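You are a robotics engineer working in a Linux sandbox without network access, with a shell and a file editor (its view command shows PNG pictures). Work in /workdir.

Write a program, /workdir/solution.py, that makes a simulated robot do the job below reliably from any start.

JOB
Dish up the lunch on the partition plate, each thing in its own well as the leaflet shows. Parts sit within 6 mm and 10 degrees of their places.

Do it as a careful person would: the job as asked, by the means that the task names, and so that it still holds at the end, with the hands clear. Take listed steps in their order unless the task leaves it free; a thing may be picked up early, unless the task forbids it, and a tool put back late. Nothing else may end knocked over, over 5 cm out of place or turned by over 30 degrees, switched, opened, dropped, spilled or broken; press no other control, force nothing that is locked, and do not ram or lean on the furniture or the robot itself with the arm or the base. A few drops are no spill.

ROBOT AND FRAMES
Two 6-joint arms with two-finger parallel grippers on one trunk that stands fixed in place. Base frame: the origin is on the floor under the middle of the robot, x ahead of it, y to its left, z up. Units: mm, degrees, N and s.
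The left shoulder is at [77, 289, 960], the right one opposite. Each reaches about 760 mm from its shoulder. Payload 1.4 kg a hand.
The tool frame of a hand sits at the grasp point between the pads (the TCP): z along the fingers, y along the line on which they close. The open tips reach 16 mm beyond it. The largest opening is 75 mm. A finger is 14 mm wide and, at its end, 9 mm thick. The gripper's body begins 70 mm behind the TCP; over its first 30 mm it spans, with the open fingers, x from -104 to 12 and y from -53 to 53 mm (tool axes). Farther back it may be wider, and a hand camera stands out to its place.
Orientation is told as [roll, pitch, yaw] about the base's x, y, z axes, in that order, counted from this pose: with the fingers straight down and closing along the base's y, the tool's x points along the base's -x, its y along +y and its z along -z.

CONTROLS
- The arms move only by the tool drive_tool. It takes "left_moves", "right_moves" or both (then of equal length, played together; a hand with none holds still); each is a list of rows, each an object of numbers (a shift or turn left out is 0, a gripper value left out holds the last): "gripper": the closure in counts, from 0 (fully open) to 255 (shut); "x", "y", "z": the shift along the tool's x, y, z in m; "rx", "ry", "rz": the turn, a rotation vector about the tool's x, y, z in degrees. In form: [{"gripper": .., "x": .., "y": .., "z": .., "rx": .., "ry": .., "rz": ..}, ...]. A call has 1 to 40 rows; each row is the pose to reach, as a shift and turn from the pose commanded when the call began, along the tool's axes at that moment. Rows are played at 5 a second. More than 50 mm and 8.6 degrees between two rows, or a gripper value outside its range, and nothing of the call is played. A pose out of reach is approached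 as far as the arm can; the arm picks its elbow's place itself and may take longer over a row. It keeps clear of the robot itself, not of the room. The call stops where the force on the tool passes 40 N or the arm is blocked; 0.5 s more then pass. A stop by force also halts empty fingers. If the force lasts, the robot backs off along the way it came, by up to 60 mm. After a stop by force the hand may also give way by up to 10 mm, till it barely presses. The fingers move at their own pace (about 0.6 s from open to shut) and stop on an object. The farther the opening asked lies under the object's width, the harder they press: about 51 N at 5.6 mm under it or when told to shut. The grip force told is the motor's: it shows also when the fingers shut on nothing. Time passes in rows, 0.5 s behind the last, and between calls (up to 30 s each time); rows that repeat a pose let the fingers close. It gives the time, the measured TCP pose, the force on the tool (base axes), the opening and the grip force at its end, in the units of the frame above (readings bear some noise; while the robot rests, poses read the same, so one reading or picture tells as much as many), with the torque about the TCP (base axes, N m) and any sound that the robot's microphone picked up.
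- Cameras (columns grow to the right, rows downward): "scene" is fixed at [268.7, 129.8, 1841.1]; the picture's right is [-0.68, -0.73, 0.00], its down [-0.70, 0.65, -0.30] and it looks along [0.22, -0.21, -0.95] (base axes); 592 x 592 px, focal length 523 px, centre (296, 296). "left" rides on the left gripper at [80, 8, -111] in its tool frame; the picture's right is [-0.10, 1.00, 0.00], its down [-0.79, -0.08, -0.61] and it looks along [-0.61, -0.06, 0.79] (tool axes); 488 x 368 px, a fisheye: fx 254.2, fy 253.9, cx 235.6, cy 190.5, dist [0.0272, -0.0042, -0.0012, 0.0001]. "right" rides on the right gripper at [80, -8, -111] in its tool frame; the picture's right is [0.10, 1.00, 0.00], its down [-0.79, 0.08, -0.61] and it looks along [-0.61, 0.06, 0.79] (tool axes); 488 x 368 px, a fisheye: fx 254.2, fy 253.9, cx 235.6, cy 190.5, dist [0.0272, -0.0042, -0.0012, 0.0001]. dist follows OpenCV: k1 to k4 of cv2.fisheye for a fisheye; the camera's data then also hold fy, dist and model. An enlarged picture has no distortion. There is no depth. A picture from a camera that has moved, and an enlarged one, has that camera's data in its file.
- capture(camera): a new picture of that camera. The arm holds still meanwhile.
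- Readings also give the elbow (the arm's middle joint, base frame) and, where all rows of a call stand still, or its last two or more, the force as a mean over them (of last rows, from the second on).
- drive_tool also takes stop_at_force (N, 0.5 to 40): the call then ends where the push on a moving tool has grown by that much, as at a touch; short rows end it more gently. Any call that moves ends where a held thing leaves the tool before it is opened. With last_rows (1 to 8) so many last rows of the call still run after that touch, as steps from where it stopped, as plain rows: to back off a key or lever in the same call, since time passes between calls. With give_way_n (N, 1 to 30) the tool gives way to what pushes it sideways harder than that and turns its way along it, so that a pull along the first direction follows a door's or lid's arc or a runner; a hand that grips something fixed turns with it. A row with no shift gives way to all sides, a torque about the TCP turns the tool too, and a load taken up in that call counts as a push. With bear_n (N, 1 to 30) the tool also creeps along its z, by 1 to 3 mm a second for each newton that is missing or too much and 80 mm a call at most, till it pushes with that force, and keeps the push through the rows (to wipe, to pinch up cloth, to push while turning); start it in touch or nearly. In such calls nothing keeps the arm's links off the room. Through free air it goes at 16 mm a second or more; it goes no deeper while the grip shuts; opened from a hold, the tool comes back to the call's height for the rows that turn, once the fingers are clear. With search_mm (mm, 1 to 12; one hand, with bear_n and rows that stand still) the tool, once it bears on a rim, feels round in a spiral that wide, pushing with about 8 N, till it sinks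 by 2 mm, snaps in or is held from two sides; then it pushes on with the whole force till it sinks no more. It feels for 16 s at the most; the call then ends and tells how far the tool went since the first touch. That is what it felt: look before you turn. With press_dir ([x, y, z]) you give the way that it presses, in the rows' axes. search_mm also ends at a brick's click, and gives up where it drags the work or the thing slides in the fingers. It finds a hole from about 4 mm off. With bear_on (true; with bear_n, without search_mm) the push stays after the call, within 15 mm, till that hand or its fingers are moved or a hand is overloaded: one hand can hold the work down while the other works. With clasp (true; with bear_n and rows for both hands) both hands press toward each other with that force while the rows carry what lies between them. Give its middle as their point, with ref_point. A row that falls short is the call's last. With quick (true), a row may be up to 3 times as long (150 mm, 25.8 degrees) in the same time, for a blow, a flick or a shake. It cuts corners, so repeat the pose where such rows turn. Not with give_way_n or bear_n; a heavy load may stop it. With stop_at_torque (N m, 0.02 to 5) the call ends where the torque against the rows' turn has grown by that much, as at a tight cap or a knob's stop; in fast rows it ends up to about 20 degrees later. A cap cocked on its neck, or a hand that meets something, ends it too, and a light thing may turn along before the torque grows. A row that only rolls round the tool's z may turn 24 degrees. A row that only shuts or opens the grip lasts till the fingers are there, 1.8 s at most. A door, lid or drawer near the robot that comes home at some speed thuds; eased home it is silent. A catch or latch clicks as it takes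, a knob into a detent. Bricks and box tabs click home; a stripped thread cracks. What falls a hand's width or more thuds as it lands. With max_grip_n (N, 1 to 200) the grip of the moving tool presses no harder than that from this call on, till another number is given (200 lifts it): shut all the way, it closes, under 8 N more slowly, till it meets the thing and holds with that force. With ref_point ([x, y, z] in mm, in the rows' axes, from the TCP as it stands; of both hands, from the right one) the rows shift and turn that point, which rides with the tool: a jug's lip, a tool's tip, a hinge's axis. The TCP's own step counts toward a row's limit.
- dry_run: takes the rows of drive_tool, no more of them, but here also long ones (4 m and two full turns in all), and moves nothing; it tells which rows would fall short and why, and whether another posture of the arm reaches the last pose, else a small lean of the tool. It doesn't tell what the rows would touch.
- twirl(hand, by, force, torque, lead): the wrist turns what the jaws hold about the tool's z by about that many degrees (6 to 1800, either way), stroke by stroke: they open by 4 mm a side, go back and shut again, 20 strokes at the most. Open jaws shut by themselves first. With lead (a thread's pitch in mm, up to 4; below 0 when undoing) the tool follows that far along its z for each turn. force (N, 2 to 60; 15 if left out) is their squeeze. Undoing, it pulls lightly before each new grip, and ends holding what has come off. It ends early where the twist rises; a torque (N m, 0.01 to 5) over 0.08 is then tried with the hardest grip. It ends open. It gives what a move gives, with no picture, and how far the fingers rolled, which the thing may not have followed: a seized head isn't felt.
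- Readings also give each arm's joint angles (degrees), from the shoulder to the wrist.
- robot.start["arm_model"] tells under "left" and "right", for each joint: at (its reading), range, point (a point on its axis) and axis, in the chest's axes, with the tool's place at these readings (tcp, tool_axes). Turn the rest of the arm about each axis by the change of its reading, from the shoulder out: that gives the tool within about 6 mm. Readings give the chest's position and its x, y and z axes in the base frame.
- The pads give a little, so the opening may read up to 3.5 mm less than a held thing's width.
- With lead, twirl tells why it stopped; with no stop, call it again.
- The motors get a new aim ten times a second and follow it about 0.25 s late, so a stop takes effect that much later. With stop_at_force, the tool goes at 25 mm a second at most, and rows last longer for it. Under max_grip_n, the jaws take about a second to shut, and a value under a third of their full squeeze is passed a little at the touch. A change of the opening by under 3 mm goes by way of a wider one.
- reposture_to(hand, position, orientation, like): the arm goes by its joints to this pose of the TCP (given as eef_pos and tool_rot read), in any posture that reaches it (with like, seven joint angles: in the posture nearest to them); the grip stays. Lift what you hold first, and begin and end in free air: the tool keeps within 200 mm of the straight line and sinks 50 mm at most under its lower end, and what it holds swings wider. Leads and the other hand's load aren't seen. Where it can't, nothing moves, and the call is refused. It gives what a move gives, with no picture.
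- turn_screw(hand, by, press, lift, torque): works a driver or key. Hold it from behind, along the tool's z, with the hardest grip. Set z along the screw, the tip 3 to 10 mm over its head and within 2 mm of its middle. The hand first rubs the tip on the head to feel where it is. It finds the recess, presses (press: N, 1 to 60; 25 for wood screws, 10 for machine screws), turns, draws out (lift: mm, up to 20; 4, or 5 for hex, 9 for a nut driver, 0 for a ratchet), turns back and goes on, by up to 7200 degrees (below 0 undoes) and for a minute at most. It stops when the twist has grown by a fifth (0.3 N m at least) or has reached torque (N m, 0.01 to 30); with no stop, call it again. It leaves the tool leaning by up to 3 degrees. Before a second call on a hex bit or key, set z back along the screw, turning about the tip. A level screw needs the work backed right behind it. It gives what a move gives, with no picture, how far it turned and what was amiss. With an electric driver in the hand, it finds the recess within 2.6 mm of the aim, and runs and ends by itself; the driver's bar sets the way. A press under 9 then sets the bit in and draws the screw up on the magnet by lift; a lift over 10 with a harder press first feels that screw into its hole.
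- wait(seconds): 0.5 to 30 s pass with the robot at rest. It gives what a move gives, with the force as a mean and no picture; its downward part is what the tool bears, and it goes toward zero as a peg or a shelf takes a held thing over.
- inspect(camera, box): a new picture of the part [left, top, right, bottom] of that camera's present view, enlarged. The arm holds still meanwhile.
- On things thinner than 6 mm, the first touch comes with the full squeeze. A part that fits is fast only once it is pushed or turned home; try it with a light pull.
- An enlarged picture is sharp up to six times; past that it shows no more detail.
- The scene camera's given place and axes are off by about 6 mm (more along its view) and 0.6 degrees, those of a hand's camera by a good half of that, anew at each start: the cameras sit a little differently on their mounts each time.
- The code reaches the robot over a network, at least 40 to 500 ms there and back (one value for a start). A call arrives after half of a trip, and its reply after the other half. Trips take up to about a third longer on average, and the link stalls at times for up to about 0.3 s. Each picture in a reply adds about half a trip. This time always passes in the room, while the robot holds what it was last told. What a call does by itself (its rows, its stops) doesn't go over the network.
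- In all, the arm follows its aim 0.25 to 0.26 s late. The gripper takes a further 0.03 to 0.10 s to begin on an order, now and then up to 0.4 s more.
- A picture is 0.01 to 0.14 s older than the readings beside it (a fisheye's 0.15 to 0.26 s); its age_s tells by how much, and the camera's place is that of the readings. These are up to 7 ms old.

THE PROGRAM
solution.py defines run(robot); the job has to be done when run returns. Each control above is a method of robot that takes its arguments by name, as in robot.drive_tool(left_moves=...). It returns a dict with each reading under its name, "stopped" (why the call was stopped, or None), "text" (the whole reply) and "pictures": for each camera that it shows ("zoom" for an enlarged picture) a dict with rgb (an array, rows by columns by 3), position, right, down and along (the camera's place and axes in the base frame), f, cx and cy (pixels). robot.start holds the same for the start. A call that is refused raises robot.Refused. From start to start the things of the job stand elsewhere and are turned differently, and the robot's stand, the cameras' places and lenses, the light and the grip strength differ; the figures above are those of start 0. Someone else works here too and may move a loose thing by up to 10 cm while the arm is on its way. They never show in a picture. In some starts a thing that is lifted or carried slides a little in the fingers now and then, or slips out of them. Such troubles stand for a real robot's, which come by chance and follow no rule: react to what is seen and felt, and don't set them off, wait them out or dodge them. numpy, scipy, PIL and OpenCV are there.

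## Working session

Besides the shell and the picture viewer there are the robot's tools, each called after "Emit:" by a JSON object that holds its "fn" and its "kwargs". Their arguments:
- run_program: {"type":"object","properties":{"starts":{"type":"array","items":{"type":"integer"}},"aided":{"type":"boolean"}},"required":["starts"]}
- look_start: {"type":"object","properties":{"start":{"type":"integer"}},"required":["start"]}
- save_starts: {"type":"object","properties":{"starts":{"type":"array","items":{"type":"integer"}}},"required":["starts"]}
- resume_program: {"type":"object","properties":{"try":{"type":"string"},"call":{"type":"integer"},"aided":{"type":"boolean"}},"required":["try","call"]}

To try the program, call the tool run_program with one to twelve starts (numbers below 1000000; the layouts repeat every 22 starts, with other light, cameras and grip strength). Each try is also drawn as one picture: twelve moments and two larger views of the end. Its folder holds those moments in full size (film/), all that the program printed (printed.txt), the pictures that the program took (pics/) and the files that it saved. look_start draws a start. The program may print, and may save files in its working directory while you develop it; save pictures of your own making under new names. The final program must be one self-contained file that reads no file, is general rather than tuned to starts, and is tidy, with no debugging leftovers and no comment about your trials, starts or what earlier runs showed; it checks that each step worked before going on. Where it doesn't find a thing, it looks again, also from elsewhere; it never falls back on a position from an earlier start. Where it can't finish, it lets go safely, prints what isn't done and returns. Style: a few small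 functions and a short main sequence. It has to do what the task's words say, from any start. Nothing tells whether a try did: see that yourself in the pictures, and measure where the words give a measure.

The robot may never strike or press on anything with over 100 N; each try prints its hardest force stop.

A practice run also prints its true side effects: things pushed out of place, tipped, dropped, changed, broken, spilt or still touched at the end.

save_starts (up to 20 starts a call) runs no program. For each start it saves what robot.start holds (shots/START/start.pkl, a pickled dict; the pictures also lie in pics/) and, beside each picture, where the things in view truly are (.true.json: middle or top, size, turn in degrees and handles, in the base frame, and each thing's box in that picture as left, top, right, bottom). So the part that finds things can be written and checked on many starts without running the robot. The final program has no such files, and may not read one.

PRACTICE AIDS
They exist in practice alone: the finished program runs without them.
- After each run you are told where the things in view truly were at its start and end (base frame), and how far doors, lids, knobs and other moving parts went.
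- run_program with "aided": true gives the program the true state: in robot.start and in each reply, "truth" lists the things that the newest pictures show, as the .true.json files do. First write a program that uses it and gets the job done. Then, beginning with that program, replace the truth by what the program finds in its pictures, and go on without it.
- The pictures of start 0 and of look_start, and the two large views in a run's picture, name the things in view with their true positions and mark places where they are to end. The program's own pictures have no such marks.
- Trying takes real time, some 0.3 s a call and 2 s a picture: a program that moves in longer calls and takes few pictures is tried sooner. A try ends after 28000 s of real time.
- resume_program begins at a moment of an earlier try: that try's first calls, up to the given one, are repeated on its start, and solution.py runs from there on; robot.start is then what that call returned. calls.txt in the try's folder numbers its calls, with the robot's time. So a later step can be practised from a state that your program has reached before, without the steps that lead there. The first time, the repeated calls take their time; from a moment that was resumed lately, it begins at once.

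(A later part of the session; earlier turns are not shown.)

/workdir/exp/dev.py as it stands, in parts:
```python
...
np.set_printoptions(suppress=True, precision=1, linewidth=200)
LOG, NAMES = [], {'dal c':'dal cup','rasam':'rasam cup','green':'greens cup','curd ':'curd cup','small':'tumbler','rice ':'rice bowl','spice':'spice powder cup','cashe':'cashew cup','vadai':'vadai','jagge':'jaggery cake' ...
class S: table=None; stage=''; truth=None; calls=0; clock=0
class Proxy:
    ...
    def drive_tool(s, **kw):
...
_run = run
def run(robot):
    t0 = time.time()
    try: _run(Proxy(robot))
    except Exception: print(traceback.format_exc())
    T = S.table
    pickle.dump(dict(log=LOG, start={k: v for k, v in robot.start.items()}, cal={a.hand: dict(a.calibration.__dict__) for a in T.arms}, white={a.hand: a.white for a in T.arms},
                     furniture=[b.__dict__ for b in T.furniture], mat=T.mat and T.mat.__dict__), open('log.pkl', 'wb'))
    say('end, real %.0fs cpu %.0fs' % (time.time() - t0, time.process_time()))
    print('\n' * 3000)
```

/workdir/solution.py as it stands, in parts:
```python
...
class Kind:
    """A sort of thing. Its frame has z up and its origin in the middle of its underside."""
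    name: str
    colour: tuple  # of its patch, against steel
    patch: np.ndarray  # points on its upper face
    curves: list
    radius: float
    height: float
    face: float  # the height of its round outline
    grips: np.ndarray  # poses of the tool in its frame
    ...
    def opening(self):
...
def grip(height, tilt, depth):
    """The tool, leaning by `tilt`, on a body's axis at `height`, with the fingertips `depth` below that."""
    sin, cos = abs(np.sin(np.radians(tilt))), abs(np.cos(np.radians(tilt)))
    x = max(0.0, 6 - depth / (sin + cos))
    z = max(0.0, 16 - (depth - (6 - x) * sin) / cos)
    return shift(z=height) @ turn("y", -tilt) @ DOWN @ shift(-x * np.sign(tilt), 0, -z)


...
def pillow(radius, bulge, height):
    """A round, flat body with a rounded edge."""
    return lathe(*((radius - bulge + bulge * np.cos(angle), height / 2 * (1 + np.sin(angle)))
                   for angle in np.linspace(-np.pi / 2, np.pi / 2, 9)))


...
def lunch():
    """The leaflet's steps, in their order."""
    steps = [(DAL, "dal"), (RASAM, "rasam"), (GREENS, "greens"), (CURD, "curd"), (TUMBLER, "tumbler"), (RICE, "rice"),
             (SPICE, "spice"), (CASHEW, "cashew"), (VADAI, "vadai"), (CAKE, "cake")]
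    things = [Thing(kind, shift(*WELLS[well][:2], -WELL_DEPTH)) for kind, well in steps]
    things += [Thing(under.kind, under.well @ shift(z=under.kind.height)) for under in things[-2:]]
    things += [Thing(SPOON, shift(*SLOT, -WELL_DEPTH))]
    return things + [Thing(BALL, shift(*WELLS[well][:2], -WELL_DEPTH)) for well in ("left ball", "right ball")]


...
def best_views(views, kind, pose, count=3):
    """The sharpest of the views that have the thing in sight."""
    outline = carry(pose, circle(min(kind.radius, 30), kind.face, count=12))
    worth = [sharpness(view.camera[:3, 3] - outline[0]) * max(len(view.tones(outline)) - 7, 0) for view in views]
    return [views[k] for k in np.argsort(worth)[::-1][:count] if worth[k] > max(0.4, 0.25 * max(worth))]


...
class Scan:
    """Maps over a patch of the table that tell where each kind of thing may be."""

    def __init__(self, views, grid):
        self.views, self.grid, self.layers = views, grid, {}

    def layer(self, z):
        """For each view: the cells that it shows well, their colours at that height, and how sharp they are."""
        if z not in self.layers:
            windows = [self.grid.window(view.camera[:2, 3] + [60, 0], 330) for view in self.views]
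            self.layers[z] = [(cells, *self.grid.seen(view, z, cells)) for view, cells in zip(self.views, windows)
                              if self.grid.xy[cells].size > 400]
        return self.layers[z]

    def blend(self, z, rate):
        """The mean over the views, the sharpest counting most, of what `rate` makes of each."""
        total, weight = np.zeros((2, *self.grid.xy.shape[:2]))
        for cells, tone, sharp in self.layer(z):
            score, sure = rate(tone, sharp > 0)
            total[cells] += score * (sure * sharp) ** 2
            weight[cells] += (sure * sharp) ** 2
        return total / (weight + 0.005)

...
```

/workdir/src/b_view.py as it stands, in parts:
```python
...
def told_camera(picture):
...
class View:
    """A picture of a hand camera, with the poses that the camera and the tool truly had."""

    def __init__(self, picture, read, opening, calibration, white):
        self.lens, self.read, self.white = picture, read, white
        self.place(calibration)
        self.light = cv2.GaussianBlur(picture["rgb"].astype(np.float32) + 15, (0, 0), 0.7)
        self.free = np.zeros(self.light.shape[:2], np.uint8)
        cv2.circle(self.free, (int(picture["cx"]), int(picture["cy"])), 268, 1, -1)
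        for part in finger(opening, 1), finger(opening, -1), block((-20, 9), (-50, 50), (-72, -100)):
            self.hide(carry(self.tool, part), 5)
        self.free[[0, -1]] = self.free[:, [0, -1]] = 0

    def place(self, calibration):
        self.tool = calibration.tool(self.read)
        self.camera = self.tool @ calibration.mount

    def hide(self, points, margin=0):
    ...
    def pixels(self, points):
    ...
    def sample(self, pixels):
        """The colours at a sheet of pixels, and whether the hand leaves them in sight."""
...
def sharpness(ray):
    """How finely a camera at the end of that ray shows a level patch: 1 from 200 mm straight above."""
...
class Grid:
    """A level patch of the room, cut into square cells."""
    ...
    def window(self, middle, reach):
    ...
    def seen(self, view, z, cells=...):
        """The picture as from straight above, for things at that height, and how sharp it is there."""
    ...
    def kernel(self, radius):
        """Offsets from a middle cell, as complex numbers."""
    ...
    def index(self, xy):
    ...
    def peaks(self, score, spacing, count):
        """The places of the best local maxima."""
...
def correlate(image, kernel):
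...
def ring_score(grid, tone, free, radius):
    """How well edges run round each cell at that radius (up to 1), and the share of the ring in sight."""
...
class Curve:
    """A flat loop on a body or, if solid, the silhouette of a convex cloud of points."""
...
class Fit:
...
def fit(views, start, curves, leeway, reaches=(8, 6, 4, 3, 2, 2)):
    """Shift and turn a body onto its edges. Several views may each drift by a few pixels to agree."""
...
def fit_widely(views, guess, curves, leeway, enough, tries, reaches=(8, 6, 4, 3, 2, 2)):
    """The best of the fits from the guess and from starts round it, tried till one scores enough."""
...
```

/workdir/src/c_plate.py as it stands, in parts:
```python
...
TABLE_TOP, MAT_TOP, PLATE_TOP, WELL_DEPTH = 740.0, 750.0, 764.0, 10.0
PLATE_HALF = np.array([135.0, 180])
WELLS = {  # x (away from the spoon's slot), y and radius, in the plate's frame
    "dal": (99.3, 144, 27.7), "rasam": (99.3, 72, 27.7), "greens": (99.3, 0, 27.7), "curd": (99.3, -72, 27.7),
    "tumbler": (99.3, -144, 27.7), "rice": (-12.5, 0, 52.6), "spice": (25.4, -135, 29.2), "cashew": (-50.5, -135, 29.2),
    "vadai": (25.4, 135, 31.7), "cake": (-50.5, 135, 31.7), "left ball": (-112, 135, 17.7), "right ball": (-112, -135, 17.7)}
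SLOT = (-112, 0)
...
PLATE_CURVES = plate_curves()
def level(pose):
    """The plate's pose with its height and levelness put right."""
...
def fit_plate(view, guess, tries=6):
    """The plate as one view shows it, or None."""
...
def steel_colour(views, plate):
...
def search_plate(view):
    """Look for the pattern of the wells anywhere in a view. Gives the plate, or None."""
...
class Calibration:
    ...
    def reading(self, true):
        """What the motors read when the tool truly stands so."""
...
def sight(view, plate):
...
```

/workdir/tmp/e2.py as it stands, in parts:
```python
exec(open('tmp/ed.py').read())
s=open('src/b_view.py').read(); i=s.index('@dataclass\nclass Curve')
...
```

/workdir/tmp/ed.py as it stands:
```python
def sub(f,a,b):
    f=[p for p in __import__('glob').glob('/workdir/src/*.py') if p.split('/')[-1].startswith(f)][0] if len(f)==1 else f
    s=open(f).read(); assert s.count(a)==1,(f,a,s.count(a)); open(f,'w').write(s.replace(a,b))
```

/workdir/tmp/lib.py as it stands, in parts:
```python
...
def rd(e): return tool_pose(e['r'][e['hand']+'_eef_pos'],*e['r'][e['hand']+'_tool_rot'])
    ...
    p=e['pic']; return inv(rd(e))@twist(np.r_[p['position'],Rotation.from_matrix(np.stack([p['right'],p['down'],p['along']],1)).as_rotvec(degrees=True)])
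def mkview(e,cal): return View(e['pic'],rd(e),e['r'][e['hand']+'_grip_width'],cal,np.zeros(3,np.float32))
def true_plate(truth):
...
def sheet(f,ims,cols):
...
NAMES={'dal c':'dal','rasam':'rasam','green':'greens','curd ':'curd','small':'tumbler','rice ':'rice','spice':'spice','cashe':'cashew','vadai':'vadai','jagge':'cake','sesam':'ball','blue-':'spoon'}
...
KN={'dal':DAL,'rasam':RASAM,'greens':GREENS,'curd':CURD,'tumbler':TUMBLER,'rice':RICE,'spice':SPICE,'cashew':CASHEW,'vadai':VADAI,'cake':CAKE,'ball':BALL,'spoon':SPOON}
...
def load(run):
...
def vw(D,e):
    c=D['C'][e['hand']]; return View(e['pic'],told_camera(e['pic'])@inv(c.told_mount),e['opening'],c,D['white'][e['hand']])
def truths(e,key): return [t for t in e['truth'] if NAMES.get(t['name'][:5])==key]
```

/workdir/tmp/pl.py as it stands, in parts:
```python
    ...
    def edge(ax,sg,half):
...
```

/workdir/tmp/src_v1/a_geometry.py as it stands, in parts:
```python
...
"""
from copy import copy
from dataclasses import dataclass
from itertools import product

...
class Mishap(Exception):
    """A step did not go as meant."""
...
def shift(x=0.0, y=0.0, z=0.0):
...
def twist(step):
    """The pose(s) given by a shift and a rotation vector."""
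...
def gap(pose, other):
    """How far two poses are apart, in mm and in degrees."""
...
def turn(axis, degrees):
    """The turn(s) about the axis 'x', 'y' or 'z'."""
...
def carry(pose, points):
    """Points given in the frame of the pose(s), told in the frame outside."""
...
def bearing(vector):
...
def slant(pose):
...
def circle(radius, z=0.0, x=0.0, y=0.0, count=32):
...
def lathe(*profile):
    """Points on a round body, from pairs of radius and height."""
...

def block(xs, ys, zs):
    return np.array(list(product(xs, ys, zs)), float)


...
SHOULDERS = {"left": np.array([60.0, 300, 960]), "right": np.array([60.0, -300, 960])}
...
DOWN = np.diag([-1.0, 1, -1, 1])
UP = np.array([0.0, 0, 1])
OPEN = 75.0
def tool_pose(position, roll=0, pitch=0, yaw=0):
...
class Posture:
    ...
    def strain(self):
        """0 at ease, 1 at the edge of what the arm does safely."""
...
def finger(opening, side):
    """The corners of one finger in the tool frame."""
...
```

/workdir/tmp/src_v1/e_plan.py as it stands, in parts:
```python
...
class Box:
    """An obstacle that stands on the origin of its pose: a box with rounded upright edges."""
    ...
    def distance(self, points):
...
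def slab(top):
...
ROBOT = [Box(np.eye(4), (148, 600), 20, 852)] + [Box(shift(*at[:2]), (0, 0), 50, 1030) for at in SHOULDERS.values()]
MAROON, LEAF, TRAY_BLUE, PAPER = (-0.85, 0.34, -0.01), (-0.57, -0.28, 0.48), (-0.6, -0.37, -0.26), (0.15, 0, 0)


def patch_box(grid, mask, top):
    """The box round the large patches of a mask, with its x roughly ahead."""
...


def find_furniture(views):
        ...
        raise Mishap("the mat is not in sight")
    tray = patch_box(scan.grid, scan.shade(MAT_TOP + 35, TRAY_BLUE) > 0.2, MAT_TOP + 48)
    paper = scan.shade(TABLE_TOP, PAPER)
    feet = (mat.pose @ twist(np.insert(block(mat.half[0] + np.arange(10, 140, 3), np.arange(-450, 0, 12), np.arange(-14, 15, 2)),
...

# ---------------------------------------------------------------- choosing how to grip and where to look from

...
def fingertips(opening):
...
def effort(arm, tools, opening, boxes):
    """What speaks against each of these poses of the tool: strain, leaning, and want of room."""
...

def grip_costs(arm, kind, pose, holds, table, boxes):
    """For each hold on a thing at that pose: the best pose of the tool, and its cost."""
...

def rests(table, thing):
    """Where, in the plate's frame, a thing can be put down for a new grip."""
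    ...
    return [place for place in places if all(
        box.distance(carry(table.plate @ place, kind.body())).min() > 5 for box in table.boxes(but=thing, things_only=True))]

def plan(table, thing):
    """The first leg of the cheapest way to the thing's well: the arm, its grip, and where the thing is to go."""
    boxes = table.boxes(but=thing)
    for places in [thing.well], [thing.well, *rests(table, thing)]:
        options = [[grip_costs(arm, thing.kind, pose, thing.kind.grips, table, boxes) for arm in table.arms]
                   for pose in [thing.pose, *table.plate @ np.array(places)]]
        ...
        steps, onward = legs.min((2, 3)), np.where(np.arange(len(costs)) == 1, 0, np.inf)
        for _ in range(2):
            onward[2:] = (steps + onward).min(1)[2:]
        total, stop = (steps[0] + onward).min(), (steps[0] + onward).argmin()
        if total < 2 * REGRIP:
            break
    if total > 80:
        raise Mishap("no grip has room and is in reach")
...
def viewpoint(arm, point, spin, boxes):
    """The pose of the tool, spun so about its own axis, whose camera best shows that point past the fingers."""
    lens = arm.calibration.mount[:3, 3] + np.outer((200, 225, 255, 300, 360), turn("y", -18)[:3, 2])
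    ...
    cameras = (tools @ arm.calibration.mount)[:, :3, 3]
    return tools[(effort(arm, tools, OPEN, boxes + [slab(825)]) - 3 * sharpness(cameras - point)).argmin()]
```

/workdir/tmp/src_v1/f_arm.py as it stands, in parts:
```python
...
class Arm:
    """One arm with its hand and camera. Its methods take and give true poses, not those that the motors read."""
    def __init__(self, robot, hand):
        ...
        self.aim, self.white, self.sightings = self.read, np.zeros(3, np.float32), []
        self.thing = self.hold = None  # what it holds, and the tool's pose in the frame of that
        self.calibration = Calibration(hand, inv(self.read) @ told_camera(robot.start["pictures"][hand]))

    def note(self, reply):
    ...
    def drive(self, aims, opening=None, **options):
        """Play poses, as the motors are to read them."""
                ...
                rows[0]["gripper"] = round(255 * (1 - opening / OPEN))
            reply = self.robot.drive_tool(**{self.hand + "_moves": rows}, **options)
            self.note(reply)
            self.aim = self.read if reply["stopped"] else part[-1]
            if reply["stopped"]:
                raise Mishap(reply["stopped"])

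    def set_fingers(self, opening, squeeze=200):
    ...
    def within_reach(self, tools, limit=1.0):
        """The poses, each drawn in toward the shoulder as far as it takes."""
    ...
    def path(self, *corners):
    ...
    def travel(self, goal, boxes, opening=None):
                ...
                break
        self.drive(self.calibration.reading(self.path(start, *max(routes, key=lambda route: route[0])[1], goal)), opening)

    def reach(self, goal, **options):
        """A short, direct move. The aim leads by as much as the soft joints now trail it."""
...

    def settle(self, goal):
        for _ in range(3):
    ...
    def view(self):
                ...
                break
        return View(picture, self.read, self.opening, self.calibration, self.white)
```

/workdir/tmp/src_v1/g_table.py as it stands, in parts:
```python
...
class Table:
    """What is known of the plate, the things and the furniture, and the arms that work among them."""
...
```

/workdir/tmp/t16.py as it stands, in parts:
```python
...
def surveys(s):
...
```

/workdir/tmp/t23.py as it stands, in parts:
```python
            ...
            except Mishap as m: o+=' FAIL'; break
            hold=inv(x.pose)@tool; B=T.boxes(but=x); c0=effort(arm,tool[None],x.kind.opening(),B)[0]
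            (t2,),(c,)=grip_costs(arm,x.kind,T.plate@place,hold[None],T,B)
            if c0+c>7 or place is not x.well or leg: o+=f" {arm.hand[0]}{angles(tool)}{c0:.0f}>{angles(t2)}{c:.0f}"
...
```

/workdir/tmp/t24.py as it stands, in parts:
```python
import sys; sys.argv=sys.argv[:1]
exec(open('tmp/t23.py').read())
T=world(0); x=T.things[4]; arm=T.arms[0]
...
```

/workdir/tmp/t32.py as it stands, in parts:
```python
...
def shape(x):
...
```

```bash
cd /workdir && export OMP_NUM_THREADS=1; cat > tmp/t38.py <<'E'
exec(open('tmp/lib.py').read())
from types import SimpleNamespace as NS
st=pickle.load(open('shots/8/start.pkl','rb')); T=Table(NS(start=st))
def cover(spots,px,py):
    V=[]
    for arm in T.arms:
        for x,y,z,tilt in spots(px):
            g=tool_pose((x,py+arm.side*y,z),0,-tilt,0); g2=arm.within_reach(g[None])[0]
            if arm.strain(g2)>1.01: print('strain',x,y,z,tilt,arm.strain(g2).round(1))
            V.append(View(st['pictures'][arm.hand],arm.calibration.reading(g2),75,arm.calibration,np.zeros(3)))
    G=Grid((px-190,py-480),(px+330,py+480),8); out=[]
    for z in (765,825):
        P=np.insert(G.xy,2,z,-1); S=[]
        for v in V:
            ok=sum(v.sample(v.pixels(P+c))[1].astype(int) for c in circle(29,count=12)); S.append(sharpness(v.camera[:3,3]-P)*(ok>=11))
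        S=np.sort(S,0); out.append(np.dstack([np.clip(S[-1]*500,0,255),np.clip(S[-2]*700,0,255),np.clip(S[-1]*200,0,255)])[::-1,::-1])
    return cv2.resize(np.pad(np.hstack(out),((1,1),(1,1),(0,0))),None,fx=2.5,fy=2.5,interpolation=0)
A=lambda px:[(280,350,905,0),(400,350,905,0),(px+150,350,905,30),(px+150,120,905,30),(400,120,905,0),(280,120,905,0)]
B=lambda px:[(x,y,z,t) for y in (370,150) for x,z,t in ((px-130,930,-5),(px-10,930,0),(px+110,930,15),(px+220,900,38))]
sheet('tmp/a.png',[cover(f,px,py) for px,py in((390,120),(490,-30),(543,-30)) for f in (A,B)],2)
E
python3 tmp/t38.py
```

```text
strain 653 370 930 15 1.1
strain 533 150 930 0 1.7
strain 653 150 930 15 2.2
strain 763 150 900 38 1.4
strain 653 370 930 15 1.5
strain 653 150 930 15 1.9
strain 763 150 900 38 1.1
```

View /workdir/tmp/a.png

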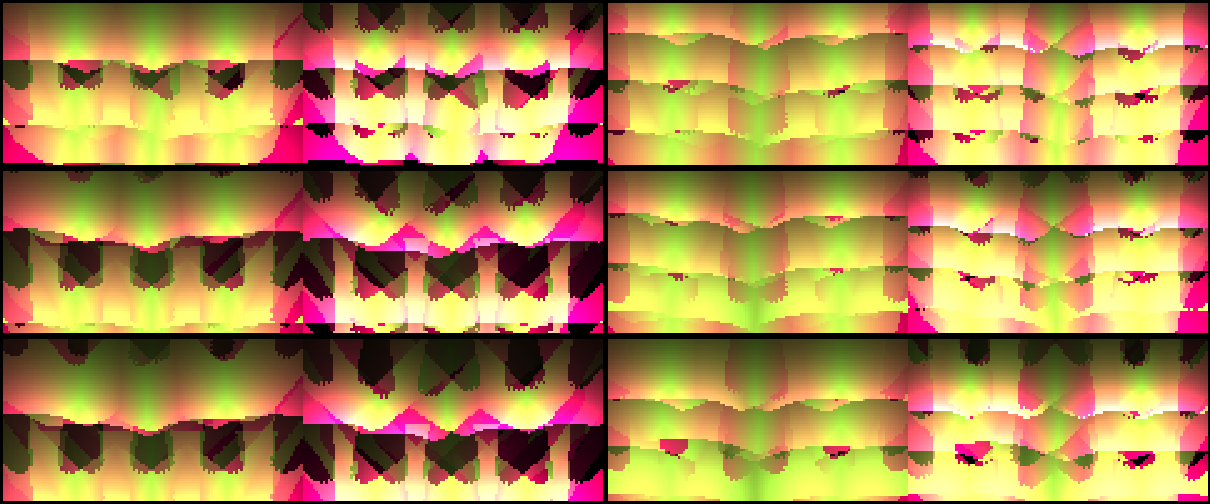

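```bash
cd /workdir && export OMP_NUM_THREADS=1; cat > tmp/t39.py <<'E'
exec(open('tmp/lib.py').read())
D=load(sys.argv[1]); a,b=map(int,sys.argv[2:4]); st=D['start']; aim={h:tool_pose(st[h+'_eef_pos'],*st[h+'_tool_rot']) for h in SHOULDERS}
for e in D['log']:
    if 'pic' in e: continue
    h=[k for k in e['kw'] if 'moves' in k][0][:-6]; r=e['r']; row=e['kw'][h+'_moves'][-1]; read=tool_pose(r[h+'_eef_pos'],*r[h+'_tool_rot'])
    aim[h]=aim[h]@twist([row[k]*(1000 if len(k)==1 else 1) for k in ('x','y','z','rx','ry','rz')])
    if a<=e['call']<=b: print(e['call'],e['stage'],h,len(e['kw'][h+'_moves']),'t%.1f'%r['clock'],aim[h][:3,3].round(),'read-aim',(read[:3,3]-aim[h][:3,3]).round(1),gap(read,aim[h])[1].round(1),'F',r[h+'_contact_force'],r[h+'_grip_width'],(r['stopped'] or '')[:50])
    if r['stopped']: aim[h]=read
E
python3 tmp/t39.py 012 895 915; python3 tmp/t39.py 012 1490 1520; python3 - <<'E'
exec(open('/workdir/tmp/lib.py').read())
D=load('012'); e=[e for e in D['log'] if e['call']==903][0]; print(e['r']['text'][:1500]); print(e['r'].keys())
E
```

```text
895 /locate left 19 t1493.3 [382. 162. 872.] read-aim [-1.2 -0.6 -1.2] 0.3 F [0.2, -0.4, -0.7] 74.4 
897 /locate left 19 t1497.9 [385. 181. 871.] read-aim [-1.1 -0.8 -1.3] 0.4 F [-0.7, -0.5, -0.4] 74.4 
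900 /locate left 17 t1505.3 [198. 325. 880.] read-aim [-1.2 -3.5 -1.2] 0.2 F [0.4, -0.1, 1.2] 74.4 
903 /locate left 28 t1512.0 [197. 310. 856.] read-aim [-2.6 -2.   3.8] 0.3 F [0.7, 0.3, 0.1] 74.4 
905 /locate/sweep left 15 t1517.3 [275. 350. 905.] read-aim [-2.1  0.7  3.2] 0.4 F [0.6, -0.5, 0.8] 74.4 
907 /locate/sweep left 8 t1519.6 [395. 352. 905.] read-aim [-2.1  1.   2.7] 0.3 F [-0.4, 0.4, 0.3] 74.4 
909 /locate/sweep left 10 t1522.2 [540. 353. 903.] read-aim [-1.9  2.   5. ] 0.3 F [-1.2, 1.2, -0.4] 74.4 
911 /locate/sweep left 14 t1525.7 [541. 125. 903.] read-aim [-0.   1.   5.7] 0.5 F [-0.2, -0.3, 0.0] 74.4 
913 /locate/sweep left 10 t1528.4 [395. 125. 905.] read-aim [ 1.3 -1.4  3.5] 0.3 F [0.4, 0.2, 0.7] 74.4 
915 /locate/sweep left 8 t1530.6 [275. 125. 905.] read-aim [ 0.1 -0.2  5.1] 0.3 F [2.0, -1.1, -0.7] 74.4 
1490 /locate right 5 t2557.5 [ 251. -385.  961.] read-aim [1.4 0.2 1. ] 0.2 F [0.0, -0.4, -0.5] 61.0 
1491 /locate left 20 t2562.1 [414. 158. 868.] read-aim [1.5 1.5 3.2] 0.6 F [-1.5, 1.0, -0.9] 74.9 
1493 /locate left 22 t2567.2 [410. 147. 867.] read-aim [0.4 0.  0.9] 0.2 F [2.3, 0.1, 0.2] 74.9 
1495 /locate left 21 t2572.5 [246. 389. 959.] read-aim [3.  2.  1.1] 0.5 F [0.0, -0.8, -1.1] 74.9 
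1496 /locate right 7 t2574.7 [ 261. -375.  855.] read-aim [ 0.1 -1.4  0.7] 0.4 F [-0.1, -0.1, 0.4] 74.9 
1498 /locate right 21 t2579.6 [ 268. -397.  856.] read-aim [ 0.7 -0.8 -0.3] 0.3 F [-0.2, -0.5, -0.4] 74.9 
1500 /pick right 15 t2583.6 [ 248. -386.  793.] read-aim [ 0.3 -0.7  1.4] 0.1 F [0.1, 1.1, 0.4] 74.9 
1502 /pick right 2 t2584.8 [ 248. -386.  793.] read-aim [ 0.4 -0.6  1.5] 0.1 F [-0.5, 0.1, -0.7] 69.0 
1503 /pick right 2 t2585.8 [ 249. -381.  785.] read-aim [ 0.6 -1.5  1.6] 0.3 F [-0.1, -1.5, 0.2] 69.0 
1504 /pick right 1 t2586.6 [ 249. -380.  785.] read-aim [ 0.6 -1.3  1.2] 0.2 F [1.8, -0.5, -0.5] 69.0 
1505 /pick right 2 t2587.5 [ 249. -380.  776.] read-aim [ 0.9 -1.4  0.7] 0.2 F [0.0, 0.9, 1.0] 69.0 
1506 /pick right 1 t2588.3 [ 248. -380.  772.] read-aim [ 0.6 -1.6  0.7] 0.2 F [0.2, -0.4, 0.0] 69.0 
1507 /pick right 2 t2590.4 [ 248. -380.  772.] read-aim [ 1.  -1.4  0.7] 0.4 F [-0.4, -0.5, 0.3] 51.7 
1508 /pick right 4 t2591.8 [ 249. -380.  797.] read-aim [ 0.3 -0.2  0.1] 0.3 F [0.8, -0.3, -1.3] 51.7 
1510 /put right 40 t2600.9 [ 419. -151.  870.] read-aim [-1.7 -2.4 -1.7] 0.5 F [-1.7, -1.9, -0.3] 51.7 
1511 /put right 32 t2607.9 [338. 154. 836.] read-aim [-1.6 -2.8  0.6] 0.4 F [2.0, 1.9, 0.1] 51.7 
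1513 /put right 6 t2610.2 [338. 159. 802.] read-aim [-1.  -1.9 -0.1] 0.4 F [-0.4, -1.4, 0.3] 51.7 
1515 /put right 2 t2611.3 [337. 159. 792.] read-aim [-0.8 -1.  -0.1] 0.5 F [1.0, 1.6, 0.3] 51.7 
1516 /put right 1 t2612.1 [337. 159. 788.] read-aim [-0.7 -0.7  1.6] 0.6 F [-1.3, -0.8, 2.5] 51.7 
1517 /put/let_go right 2 t2613.0 [337. 159. 788.] read-aim [-0.5 -0.3 -0.3] 0.3 F [0.6, 0.2, -0.7] 60.7 
1518 /put/let_go right 2 t2614.0 [336. 159. 795.] read-aim [-0.6 -0.4 -2.2] 0.3 F [-0.1, -0.2, -0.2] 60.7 
1519 /locate right 40 t2622.8 [ 262. -381.  958.] read-aim [ 0.8 -1.4  0.8] 0.4 F [0.6, -0.1, 0.6] 60.7 
1520 /locate right 5 t2624.3 [ 251. -385.  961.] read-aim [ 0.4 -0.1 -0.7] 0.2 F [-0.2, -0.3, -0.1] 60.7 
clock: 1512.0
left_eef_pos: [194.7, 307.9, 859.5]
left_tool_rot: [-1.9, 1.0, -30.6]
left_contact_force: [0.7, 0.3, 0.1]
left_torque: [0.03, 0.01, -0.04]
left_grip_width: 74.4
left_grasp_force: 0.1
left_joint angles: [3.5, -13.7, 0.0, 145.3, 50.2, 88.8, -27.1]
left_elbow: [15.8, 300.5, 1216.9]
left hand out of reach, approached as far as the arm can: row 28 (row 28: the arm would meet the robot's body; short by 5.0 mm and 0.0 degrees)
right_eef_pos: [251.0, -385.6, 961.5]
right_tool_rot: [1.9, 0.4, -2.6]
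right_contact_force: [-0.8, -0.4, -0.3]
right_torque: [-0.02, -0.01, -0.04]
right_grip_width: 74.9
right_grasp_force: 0.1
right_joint angles: [-21.6, -3.6, 0.0, 112.4, 72.2, 88.3, -19.0]
right_elbow: [62.6, -301.4, 1222.7]
left joints allow a turn about the tool's z of: [0.0, -10.0]
chest position: [0.0, -0.0, 960.2]
chest axes: [[1.0, 0.0, 0.0], [0.0, 1.0, 0.0], [0.0, 0.0, 1.0]]
dict_keys(['stopped', 'text', 'clock', 'left_eef_pos', 'left_tool_rot', 'left_contact_force', 'left_torque', 'left_grip_width', 'left_grasp_force', 'left_joint angles', 'left_elbow', 'left hand out of reach, approached as far as the arm can', 'right_eef_pos', 'right_tool_rot', 'right_contact_force', 'right_torque', 'right_grip_width', 'right_grasp_force', 'right_joint angles', 'right_elbow', "left joints allow a turn about the tool's z of", 'chest position', 'chest axes', 'truth'])
```

```bash
cd /workdir && export OMP_NUM_THREADS=1; cat > src/d_things.py <<'E'


# ---------------------------------------------------------------- the things

def likeness(tones, colour):
    spread = np.array([0.42, 0.05, 0.05]) + np.abs(colour) * [0, 0.12, 0.3]
    return np.exp((tones - np.float32(colour)) ** 2 @ np.float32(-0.5 / spread ** 2))


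@dataclass(eq=False)
class Kind:
    """A sort of thing. Its frame has z up and its origin in the middle of its underside."""
    name: str
    colour: tuple  # of its patch, against steel
    patch: np.ndarray  # points on its upper face
    curves: list
    radius: float
    height: float
    face: float  # the height of its round outline
    grips: np.ndarray  # poses of the tool in its frame
    width: float  # between the fingers
    opening: float  # to reach round it
    squeeze: float
    length: float = 0.0  # along y, beyond the radius

    def body(self):
        ring = lathe((0.8 * self.radius, 0), (self.radius, self.face), (0.7 * self.radius, self.height))[::2]
        return np.vstack([ring + [0, y, 0] for y in {-self.length, 0, self.length}])

    def middle(self, pose):
        return pose[:3, 3] + pose[:3, 2] * self.height / 2


def grip(height, tilt, depth):
    """The tool, leaning by `tilt`, on a body's axis at `height`, with the fingertips `depth` below that."""
    sin, cos = abs(np.sin(np.radians(tilt))), abs(np.cos(np.radians(tilt)))
    x = max(0.0, 6 - depth / (sin + cos))
    z = max(0.0, 16 - (depth - (6 - x) * sin) / cos)
    return shift(z=height) @ turn("y", -tilt) @ DOWN @ shift(-x * np.sign(tilt), 0, -z)


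def grips(height, depth, tilts=(-25, -12, 0, 10, 20, 25, 30, 35, 40, 45, 50)):
    return np.array([grip(height, tilt, depth) for tilt in tilts])


def side_grips(height, tilts, across=0.0, along=-6.0):
    return shift(z=height) @ turn("y", -np.array(tilts)) @ DOWN @ shift(across, 0, along)


def disc(inner, outer, z):
    return lathe(*((radius, z) for radius in np.linspace(inner, outer, 4)))


def pillow(radius, bulge, height):
    """A round, flat body with a rounded edge."""
    return lathe(*((radius - bulge + bulge * np.cos(angle), height / 2 * (1 + np.sin(angle)))
                   for angle in np.linspace(-np.pi / 2, np.pi / 2, 9)))


def rim(radius, z, clarity=0.9):
    return Curve(circle(radius, z, count=64), bright_line, clarity, elevations=(0, 90))


def cup(name, colour, radius, face, depth):
    return Kind(name, colour, disc(3, 17, face - 6), [rim(radius, face)], 29, face + 0.7, face,
                grips(face - 1, depth), width=57, opening=73, squeeze=25)


def sweet(name, colour, bulge, height):
    return Kind(name, colour, disc(9, 20, height - 4), [Curve(pillow(26.8, bulge, height), any_edge, 0.8, solid=True)],
                27, height, height / 2, grips(height / 2, height / 2 - 2.5), width=53, opening=69, squeeze=14)


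DAL = cup("dal cup", (-0.65, 0.29, 1.15), 27.55, 37.6, 16)
RASAM = cup("rasam cup", (-0.77, 0.56, 0.29), 27.55, 37.6, 16)
GREENS = cup("greens cup", (-0.78, -0.26, 0.41), 27.55, 37.6, 16)
CURD = cup("curd cup", (0.08, -0.01, 0), 27.55, 37.6, 16)
SPICE = cup("spice powder cup", (-0.33, 0.21, 0.31), 28.1, 25, 11.5)
CASHEW = cup("cashew cup", (-0.03, 0.12, 0.3), 28.1, 25, 11.5)
VADAI = sweet("vadai", (-0.15, 0.25, 0.5), 11.5, 19.4)
CAKE = sweet("jaggery cake", (-0.57, 0.3, 0.16), 3.5, 16)
BALL = Kind(
    "sesame ball", (-0.6, 0.04, 0.03), disc(2, 10, 20),
    [Curve(np.vstack([pillow(15.8, 15.8, 32), lathe((11.9, 0), (17, 13))]), any_edge, 0.7, solid=True), rim(17, 13, 0.6)],
    17, 32, 16, grips(16, 8), width=32, opening=49, squeeze=12)
RICE = Kind(
    "rice bowl", (0.05, 0, 0.02), disc(5, 38, 35), [rim(56.8, 41.3, 0.8), Curve(circle(47.7, 30.5), any_edge, 0.4)],
    58, 42, 41, np.concatenate([shift(0, side * 55.5, 38) @ turn("x", -side * 12) @ grips(0, 6) for side in (1, -1)]),
    width=2, opening=20, squeeze=200)
TUMBLER = Kind(
    "tumbler", (-0.28, 0.04, 0.02), disc(3, 17, 70),
    [rim(28, 75.2), Curve(lathe((23, 0), (28.2, 75.5)), any_edge, 0.65, solid=True, elevations=(-90, 35)),
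     Curve(circle(23), any_edge, 0.6, elevations=(-90, 0))],
    29, 75.5, 75,
    np.concatenate([grips(72, 15, (-35, -20, 0, 10, 20, 30, 40, 50)), side_grips(60, (-65, -50, 55, 60, 65, 70)),
                    side_grips(38, (-130, -110, -90, -70, -50, 70, 90, 110, 120, 130)), side_grips(16, (120, 130, 135)),
                    side_grips(11, range(132, 145, 3), -2.5, -10.5)]),
    width=52, opening=71, squeeze=25)
HANDLE = shift(0, -18, 8)  # where the spoon is held
SPOON = Kind(
    "spoon", (-0.46, -0.35, -0.34), block((-3, 0, 3), np.arange(-55, 1, 5), [11]),
    [Curve(block((-5.6, 5.6), (-63, 8.8), (1.3, 12.9)), blue_edge, 0.8, solid=True),
     Curve(circle(1, 7.6) * [14.2, 19.7, 1] + [0, 44, 0], any_edge, 0.7)],
    11, 15, 8, np.concatenate([HANDLE @ turn("z", yaw) @ grips(1, 5, (-15, 0, 15, 25, 35, 45)) for yaw in (90, -90)]),
    width=11, opening=40, squeeze=25, length=53)

LYING = shift(z=25.7) @ turn("y", 86) @ shift(z=-36)  # the tumbler on its side, its mouth toward +x


@dataclass(eq=False)
class Thing:
    kind: Kind
    well: np.ndarray  # its place in the plate's frame
    under: "Thing" = None  # what it is to be stacked on
    pose: np.ndarray = None
    score: float = 0.0  # how clearly it was last seen
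    placed: bool = False

    def middle(self):
        return self.kind.middle(self.pose)


def lunch():
    """The leaflet's steps, in their order."""
    steps = [(DAL, "dal"), (RASAM, "rasam"), (GREENS, "greens"), (CURD, "curd"), (TUMBLER, "tumbler"), (RICE, "rice"),
             (SPICE, "spice"), (CASHEW, "cashew"), (VADAI, "vadai"), (CAKE, "cake")]
    things = [Thing(kind, shift(*WELLS[well][:2], -WELL_DEPTH)) for kind, well in steps]
    things += [Thing(under.kind, under.well @ shift(z=under.kind.height), under) for under in things[-2:]]
    things += [Thing(SPOON, shift(*SLOT, -WELL_DEPTH))]
    return things + [Thing(BALL, shift(*WELLS[well][:2], -WELL_DEPTH)) for well in ("left ball", "right ball")]


# ---------------------------------------------------------------- finding things

def is_lying(kind, pose):
    return kind is TUMBLER and slant(pose) > 45


def best_views(views, kind, pose, count=3):
    """The sharpest of the views that have the thing in sight."""
    outline = carry(pose, circle(min(kind.radius, 30), kind.face, count=12))
    worth = [sharpness(view.camera[:3, 3] - outline[0]) * max(len(view.tones(outline)) - 7, 0) for view in views]
    return [views[k] for k in np.argsort(worth)[::-1][:count] if worth[k] > max(0.3, 0.25 * max(worth))]


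def colour_match(views, kind, pose):
    patch = carry(pose, 42 * UP[None]) + disc(3, 14, 12) if is_lying(kind, pose) else carry(pose, kind.patch)
    tones = np.vstack([view.tones(patch) for view in views])
    return likeness(tones.mean(0), kind.colour) if len(tones) else 0.0


def fit_resting(views, kind, guess):
    """Fit a thing near a guessed pose, in each way that it may rest there."""
    if kind is SPOON:
        starts = [guess, guess @ shift(y=-27) @ turn("z", 180) @ shift(y=27)]
        fits = [fit_widely(views, start, kind.curves, [6, 6, 2, 1, 0.01, 8], 0.9, 3) for start in starts]
    elif is_lying(kind, guess):
        ground = shift(*kind.middle(guess)) @ turn("z", bearing(guess[:3, 2])) @ shift(z=-25.7)
        fits = [fit_widely(views, ground @ turn("z", yaw) @ LYING, kind.curves, [3, 7, 10, 9, 1, 0.01], 1.0, 10)
                for yaw in (0, 180)]
    else:
        face, down = shift(*carry(guess, UP[None] * kind.face)[0]), shift(z=-kind.face)
        fits = [fit(views, face @ down, kind.curves, [12, 12, 6, 0.01, 0.01, 0.01])]
        for yaw in range(0, 360, 90) if 0.1 < fits[0].score < 1.03 else ():
            start = face @ turn("z", yaw) @ turn("y", min(18, 500 / kind.radius)) @ down
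            fits.append(fit(views, start, kind.curves, [12, 12, 6, 10, 10, 0.01]))
            fits[-1].score -= 0.08
    return max(fits, key=lambda found: found.score)


def examine(views, kind, guess):
    """The fit of a thing near a guessed pose, scored by its edges, its colour and its height."""
    views = best_views(views, kind, guess)
    if not views:
        return Fit(guess, 0.0, 0)
    found = fit_resting(views, kind, guess)
    sunk = max(TABLE_TOP - 6 - carry(found.pose, kind.body())[:, 2].min(), 0)
    found.score *= colour_match(views, kind, found.pose) ** 0.5 * np.exp(-(sunk / 10) ** 2)
    return found


class Scan:
    """Maps over a patch of the table that tell where each kind of thing may be."""

    def __init__(self, views, grid):
        self.views, self.grid, self.layers = views, grid, {}

    def layer(self, z):
        """For each view: the cells that it shows well, their colours at that height, and how sharp they are."""
        if z not in self.layers:
            windows = [self.grid.window(view.camera[:2, 3] + [60, 0], 330) for view in self.views]
            self.layers[z] = [(cells, *self.grid.seen(view, z, cells)) for view, cells in zip(self.views, windows)
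                              if min(self.grid.xy[cells].shape[:2]) > 10]
        return self.layers[z]

    def blend(self, z, rate):
        """The mean over the views, the sharpest counting most, of what `rate` makes of each."""
        total, weight = np.zeros((2, *self.grid.xy.shape[:2]))
        for cells, tone, sharp in self.layer(z):
            score, sure = rate(tone, sharp > 0)
            total[cells] += score * (sure * sharp) ** 2
            weight[cells] += (sure * sharp) ** 2
        return total / (weight + 0.005)

    def shade(self, z, colour):
        return self.blend(z, lambda tone, free: (likeness(tone, colour), free))

    def round_places(self, kind, zones):
        """Where a ring of the thing's size has its colour inside."""
        def rate(tone, free):
            ring, share = ring_score(self.grid, tone, free, kind.radius - 1)
            patch = abs(self.grid.kernel(kind.radius)) <= 0.6 * kind.radius
            colour = correlate(tone * free[..., None], patch) / np.maximum(correlate(free, patch), 1)[..., None]
            return cv2.dilate(ring * likeness(colour, kind.colour), np.ones((3, 3))), share > 0.7

        floors = TABLE_TOP, MAT_TOP, PLATE_TOP
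        scores = [cv2.GaussianBlur(self.blend(round((floor + kind.face) / 4) * 4, rate), (0, 0), 1) for floor in floors]
        return [shift(*xy, floors[np.argmax(scores, 0)[self.grid.index(xy)]])
                for zone in zones for xy in self.grid.peaks(np.max(scores, 0) * zone - 0.03, 20, 5)]

    def long_places(self, colour, z, half_width, half_length, zones):
        """Where, and which way, a bar of that colour lies between two stretches of another."""
        match = self.shade(z, colour)
        yaws, scores = np.arange(0, 180, 15), []
        for yaw in yaws:
            at = self.grid.kernel(half_length + half_width + 20) * np.exp(-1j * np.radians(yaw))
            bars = [(abs(at.real) < half_length) & (abs(at.imag - side * (half_width + 14)) < (6 if side else half_width))
                    for side in (0, 1, -1)]
            inside, left, right = (correlate(match, bar / bar.sum()) for bar in bars)
            scores.append(inside - np.maximum(left, right))
        return [shift(*xy) @ turn("z", yaws[np.argmax(scores, 0)[self.grid.index(xy)]])
                for zone in zones for xy in self.grid.peaks(np.max(scores, 0) * zone - 0.1, 40, 3)]

    def guesses(self, kind, zones):
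        """The likeliest poses of a thing in each of the zones, which are masks over the grid."""
        if kind is SPOON:
            return [place @ turn("z", 90) @ shift(0, 27, MAT_TOP)
                    for place in self.long_places(kind.colour, MAT_TOP + 8, 6, 33, zones)]
        lying = self.long_places((0, 0, 0.01), TABLE_TOP + 36, 20, 30, zones) if kind is TUMBLER else []
        return self.round_places(kind, zones) + [place @ shift(z=TABLE_TOP + 3) @ LYING for place in lying]


def overlap(kind, pose, other):
    apart = abs(kind.middle(pose) - other.middle())
    return norm(apart[:2]) < 0.75 * (kind.radius + other.kind.radius) and apart[2] < 0.35 * (kind.height + other.kind.height)
E
cat > tmp/e3.py <<'E'
exec(open('tmp/ed.py').read())
sub('e','''    tray = patch_box(scan.grid, scan.shade(MAT_TOP + 35, TRAY_BLUE) > 0.2, MAT_TOP + 48)
''','''    blue = patch_points(scan.grid, scan.shade(MAT_TOP + 35, TRAY_BLUE) > 0.2)
''')
s=open('src/e_plan.py').read(); i=s.index('def patch_box'); j=s.index('# ---------------------------------------------------------------- choosing')
s=s[:i]+'''def patch_points(grid, mask):
    """The points of a mask's large patches."""
    labels, _ = ndimage.label(ndimage.binary_opening(mask))
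    return grid.xy[(labels > 0) & (np.bincount(labels.ravel())[labels] > 300)]


def box_round(points, frame, top, outliers):
    low, high = np.percentile(points @ frame[:2, :2], [outliers, 100 - outliers], axis=0)
    return Box(frame @ shift(*(low + high) / 2), (high - low) / 2 - 20, 20, top)


def find_mat(scan):
    points = patch_points(scan.grid, scan.shade(MAT_TOP, MAROON) + scan.shade(MAT_TOP, LEAF) > 0.3)
    if not len(points):
        raise Mishap("the mat is not in sight")
    return box_round(points, turn("z", (cv2.minAreaRect(points.astype(np.float32))[2] + 45) % 90 - 45), MAT_TOP, 0.1)


def find_basin(scan, mat):
    """The blue basin beside the mat, and the laundry in it."""
    points = patch_points(scan.grid, scan.shade(MAT_TOP + 38, BASIN_BLUE) > 0.2)
    if not len(points):
        return []
    basin = box_round(points, mat.pose @ shift(*-mat.pose[:3, :3].T @ mat.pose[:3, 3]), MAT_TOP + 44, 2)
    return [basin, Box(basin.pose, basin.half - 35, 10, 850)]


def find_leaflet(scan, mat):
    """The leaflet, by the straight edge of its foot beyond the mat."""
    paper = scan.shade(TABLE_TOP, PAPER)
    places = block(mat.half[0] + np.arange(10, 140, 3), np.arange(-450, 0, 12), [TABLE_TOP], [0], [0], np.arange(-14, 15, 2))
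    feet, strip = mat.pose @ twist(places), block([0], np.arange(-205, 206, 10), [0])
    rise = sum(np.sign(x) * paper[scan.grid.index(carry(feet, strip + [x, 0, 0]))].sum(-1) for x in (-9, -3, 3, 9))
    return Box(feet[rise.argmax()] @ turn("y", 15) @ shift(60, 0, -30), (40, 200), 20, 360)


'''+s[j:]
open('src/e_plan.py','w').write(s)
sub('e','mat.pose @ shift(*-mat.pose[:3, :3].T @ mat.pose[:3, 3])','turn("z", bearing(mat.pose[:3, 0]))')
sub('e','MAROON, LEAF, TRAY_BLUE','MAROON, LEAF, BASIN_BLUE')
sub('a','''def block(xs, ys, zs):
    return np.array(list(product(xs, ys, zs)), float)''','''def block(*ranges):
    return np.array(list(product(*ranges)), float)''')
s=open('src/e_plan.py').read(); i=s.index('def grip_costs'); j=s.index('def rests')
s=s[:i]+'''def variants(kind, picking):
    """The turns of the tool round a thing that leave it the same hold, and what each costs."""
    if kind is not SPOON:
        return turn("z", np.arange(0, 360, 10)), np.zeros(36)
    yaws, rolls = block(range(-45, 46, 15), range(-10, 11, 5)).T if picking else np.zeros((2, 1))
    return HANDLE @ turn("z", yaws) @ turn("y", rolls) @ inv(HANDLE), (yaws / 30) ** 2


def grip_costs(table, arm, thing, pose, holds):
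    """For each hold on the thing at that pose: the best pose of the tool, and its cost."""
    kind, floor = thing.kind, table.floor(thing.kind, pose)
    turns, cost = variants(kind, pose is thing.pose)
    tools = pose @ turns[:, None] @ holds
    lift = np.maximum(floor - carry(tools, fingertips(kind.opening))[..., 2].min(-1), 0)
    tools[..., 2, 3] += lift
    cost = (cost[:, None] + effort(arm, tools, kind.opening, table.boxes(but=thing) + [slab(floor - 8)])
            + 8 * tools[..., 2, 1] ** 2 + (lift - lift.min()) ** 2 / 4)
    return tools[cost.argmin(0), np.arange(len(holds))], cost.min(0)


'''+s[j:]
open('src/e_plan.py','w').write(s)
sub('e','''    boxes = table.boxes(but=thing)
    for places''','''    for places''')
sub('e','grip_costs(arm, thing.kind, pose, thing.kind.grips, table, boxes)','grip_costs(table, arm, thing, pose, thing.kind.grips)')
sub('e','table.boxes(but=thing, things_only=True)','table.thing_boxes(but=thing)')
sub('e','''    """The pose of the tool, spun so about its own axis, whose camera best shows that point past the fingers."""''','''    """The pose of the tool, spun so about its own axis, whose camera best shows that point, and its cost."""''')
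sub('e','''    return tools[(effort(arm, tools, OPEN, boxes + [slab(825)]) - 3 * sharpness(cameras - point)).argmin()]''','''    costs = effort(arm, tools, OPEN, boxes + [slab(825)]) - 3 * sharpness(cameras - point)
    return tools[costs.argmin()], costs.min()''')
sub('f','''        self.thing = self.hold = None  # what it holds, and the tool's pose in the frame of that
''','''        self.thing = self.hold = None  # what it holds, and the tool's pose in the frame of that
        self.origin = None  # the tool's pose when it took hold
''')
sub('f','''            reply = self.robot.drive_tool(**{self.hand + "_moves": rows}, **options)
            self.note(reply)
            self.aim = self.read if reply["stopped"] else part[-1]
            if reply["stopped"]:
                raise Mishap(reply["stopped"])
''','''            self.play(rows, part[-1], options)

    def play(self, rows, aim, options):
        try:
            reply = self.robot.drive_tool(**{self.hand + "_moves": rows}, **options)
        except self.robot.Refused as refusal:
            raise Mishap(str(refusal)) from refusal
        self.note(reply)
        fell_short = "out of reach" in reply["text"] and gap(self.read, aim)[0] > 5
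        self.aim = self.read if reply["stopped"] or fell_short else aim
        if self.thing:
            self.thing.pose = self.tool() @ inv(self.hold)
        if reply["stopped"]:
            if "left the tool" in reply["stopped"]:
                self.thing = None
            raise Mishap(reply["stopped"])
''')
sub('f','''        self.drive(self.calibration.reading(self.path(start, *max(routes, key=lambda route: route[0])[1], goal)), opening)''','''        ends = max(routes, key=lambda route: route[0])[1]
        self.drive(self.calibration.reading(self.path(start, *ends, goal, goal, goal)), opening)''')
sub('f','''    def settle(self, goal):''','''    def lower(self, goal):
        """Gently to a pose where it may touch."""
        thing = self.thing
        try:
            self.reach(goal, stop_at_force=25)
        except Mishap:
            if self.thing is not thing or gap(self.tool(), goal)[0] > 5:
                raise

    def settle(self, goal):''')
E
python3 tmp/e3.py
cat > src/g_table.py <<'E'


# ---------------------------------------------------------------- keeping track of the table

FAINT, SURE, PLAIN = 0.25, 0.55, 0.75  # scores of a thing that is seen


class Table:
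    """What is known of the plate, the things and the furniture, and the arms that work among them."""

    def __init__(self, robot):
        self.arms, self.things = [Arm(robot, hand) for hand in SHOULDERS], lunch()
        self.plate = self.mat = None
        self.working = self.arms[0]
        self.furniture = [slab(835)]

    def others(self, but):
        """The things, save these, that are known to lie somewhere."""
        but = [*but, *(arm.thing for arm in self.arms)]
        return [thing for thing in self.things if thing.pose is not None and thing not in but]

    def thing_boxes(self, but=None):
        return [Box(thing.pose, (0, thing.kind.length), thing.kind.radius, thing.kind.height) for thing in self.others([but])]

    def plate_box(self):
        return Box(self.plate @ shift(z=-106.5), PLATE_HALF - 18, 18, 100)

    def boxes(self, but=None):
        return self.thing_boxes(but) + self.furniture + ROBOT + ([] if self.plate is None else [self.plate_box()])

    def on_plate(self, pose):
        return self.plate_box().distance(np.array([[*pose[:2, 3], TABLE_TOP]]))[0] < 0

    def floor(self, kind, pose):
        """How low the fingertips may go beside a thing at that pose."""
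        return self.plate[2, 3] + 1.5 if self.on_plate(pose) else min(MAT_TOP + 1.5, kind.middle(pose)[2] - 4)

    def in_place(self, thing):
        off = inv(self.plate @ thing.well) @ thing.pose
        aside, raised = norm(thing.kind.middle(off)[:2]), thing.kind.middle(off)[2] - thing.kind.height / 2
        turned = bearing(off[:3, 0]) if thing.kind is SPOON else 0
        return norm([aside / (4 if thing.under else 5.5), raised / 9, slant(off) / 13, turned / 9]) < 1

    # -- moving about

    def park(self, arm):
        pose = tool_pose((250, arm.side * 390, 960))
        if gap(arm.tool(), pose)[0] > 60:
            arm.travel(pose, self.boxes())

    def travel(self, arm, goal, opening=None):
        for other in self.arms:
            if other is not arm:
                self.park(other)
        self.working = arm
        arm.travel(goal, self.boxes(), opening)

    def view_from(self, arm, pose):
        self.travel(arm, pose, OPEN)
        return arm.view()

    def look_at(self, point, spins=(-40, 40)):
        """Views of a point from several sides, by the arm at work unless the other sees much better."""
        point = np.minimum(point, [np.inf, np.inf, 795])
        options = {arm: [viewpoint(arm, point, spin, self.boxes()) for spin in spins] for arm in self.arms}
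        arm = min(options, key=lambda arm: np.mean([cost for _, cost in options[arm]]) - 0.8 * (arm is self.working))
        return [self.view_from(arm, pose) for pose, _ in options[arm]]

    def sweep(self, offset=0):
        """Views of all the table. Each offset gives other viewpoints."""
        x, y = min(self.plate[0, 3], 460), self.plate[1, 3]
        rows = [(x - 125, 930, 5), (x - 10, 930, 0), (x + 100, 930, -15), (x + 190, 900, -38)]
        spots = [(*row, 370) for row in rows] + [(*row, 150) for row in rows[::-1]]
        return [self.view_from(arm, tool_pose((ahead, y + arm.side * (aside + offset), z), 0, pitch, arm.side * offset))
                for arm in self.arms[::-1] for ahead, z, pitch, aside in spots]

    # -- the plate

    def masked(self, view):
        """The view without the things that hide parts of the plate."""
        view = copy(view)
        view.free = view.free.copy()
        for thing in self.things:
            if thing.pose is not None and norm(thing.middle() - view.camera[:3, 3]) < 450:
                view.hide(carry(thing.pose, thing.kind.body()), 2)
        return view

    def move_plate(self, pose):
        for thing in self.things:
            if thing.placed:
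                thing.pose = pose @ inv(self.plate) @ thing.pose
        self.plate = pose

    def refit_plate(self, views):
        """Correct the plate's pose by these views. Tells whether they let it be where it was."""
        found = fit([self.masked(view) for view in views], self.plate, PLATE_CURVES, [10, 10, 5, 0.3, 0.3, 2])
        if found.score > 0.45 and found.count > 60:
            self.move_plate(found.pose)
        return found.score > 0.3 or found.count < 100

    def find_plate(self, arm):
        """Look from one place after another till the plate is in sight. Gives the view and the plate's pose in it."""
        for x, y in (380, 60), (420, 160), (330, 120), (440, 0), (400, 260):
            view = self.view_from(arm, tool_pose((x, arm.side * y, 930), 0, -10, -arm.side * 10))
            found = self.plate is not None and fit_plate(self.masked(view), self.plate) or search_plate(view)
            if found:
                return view, found.pose
        raise Mishap("the plate is not in sight")

    def calibrate(self, arm):
        """See the plate from many postures, to learn how the arm and its camera truly stand."""
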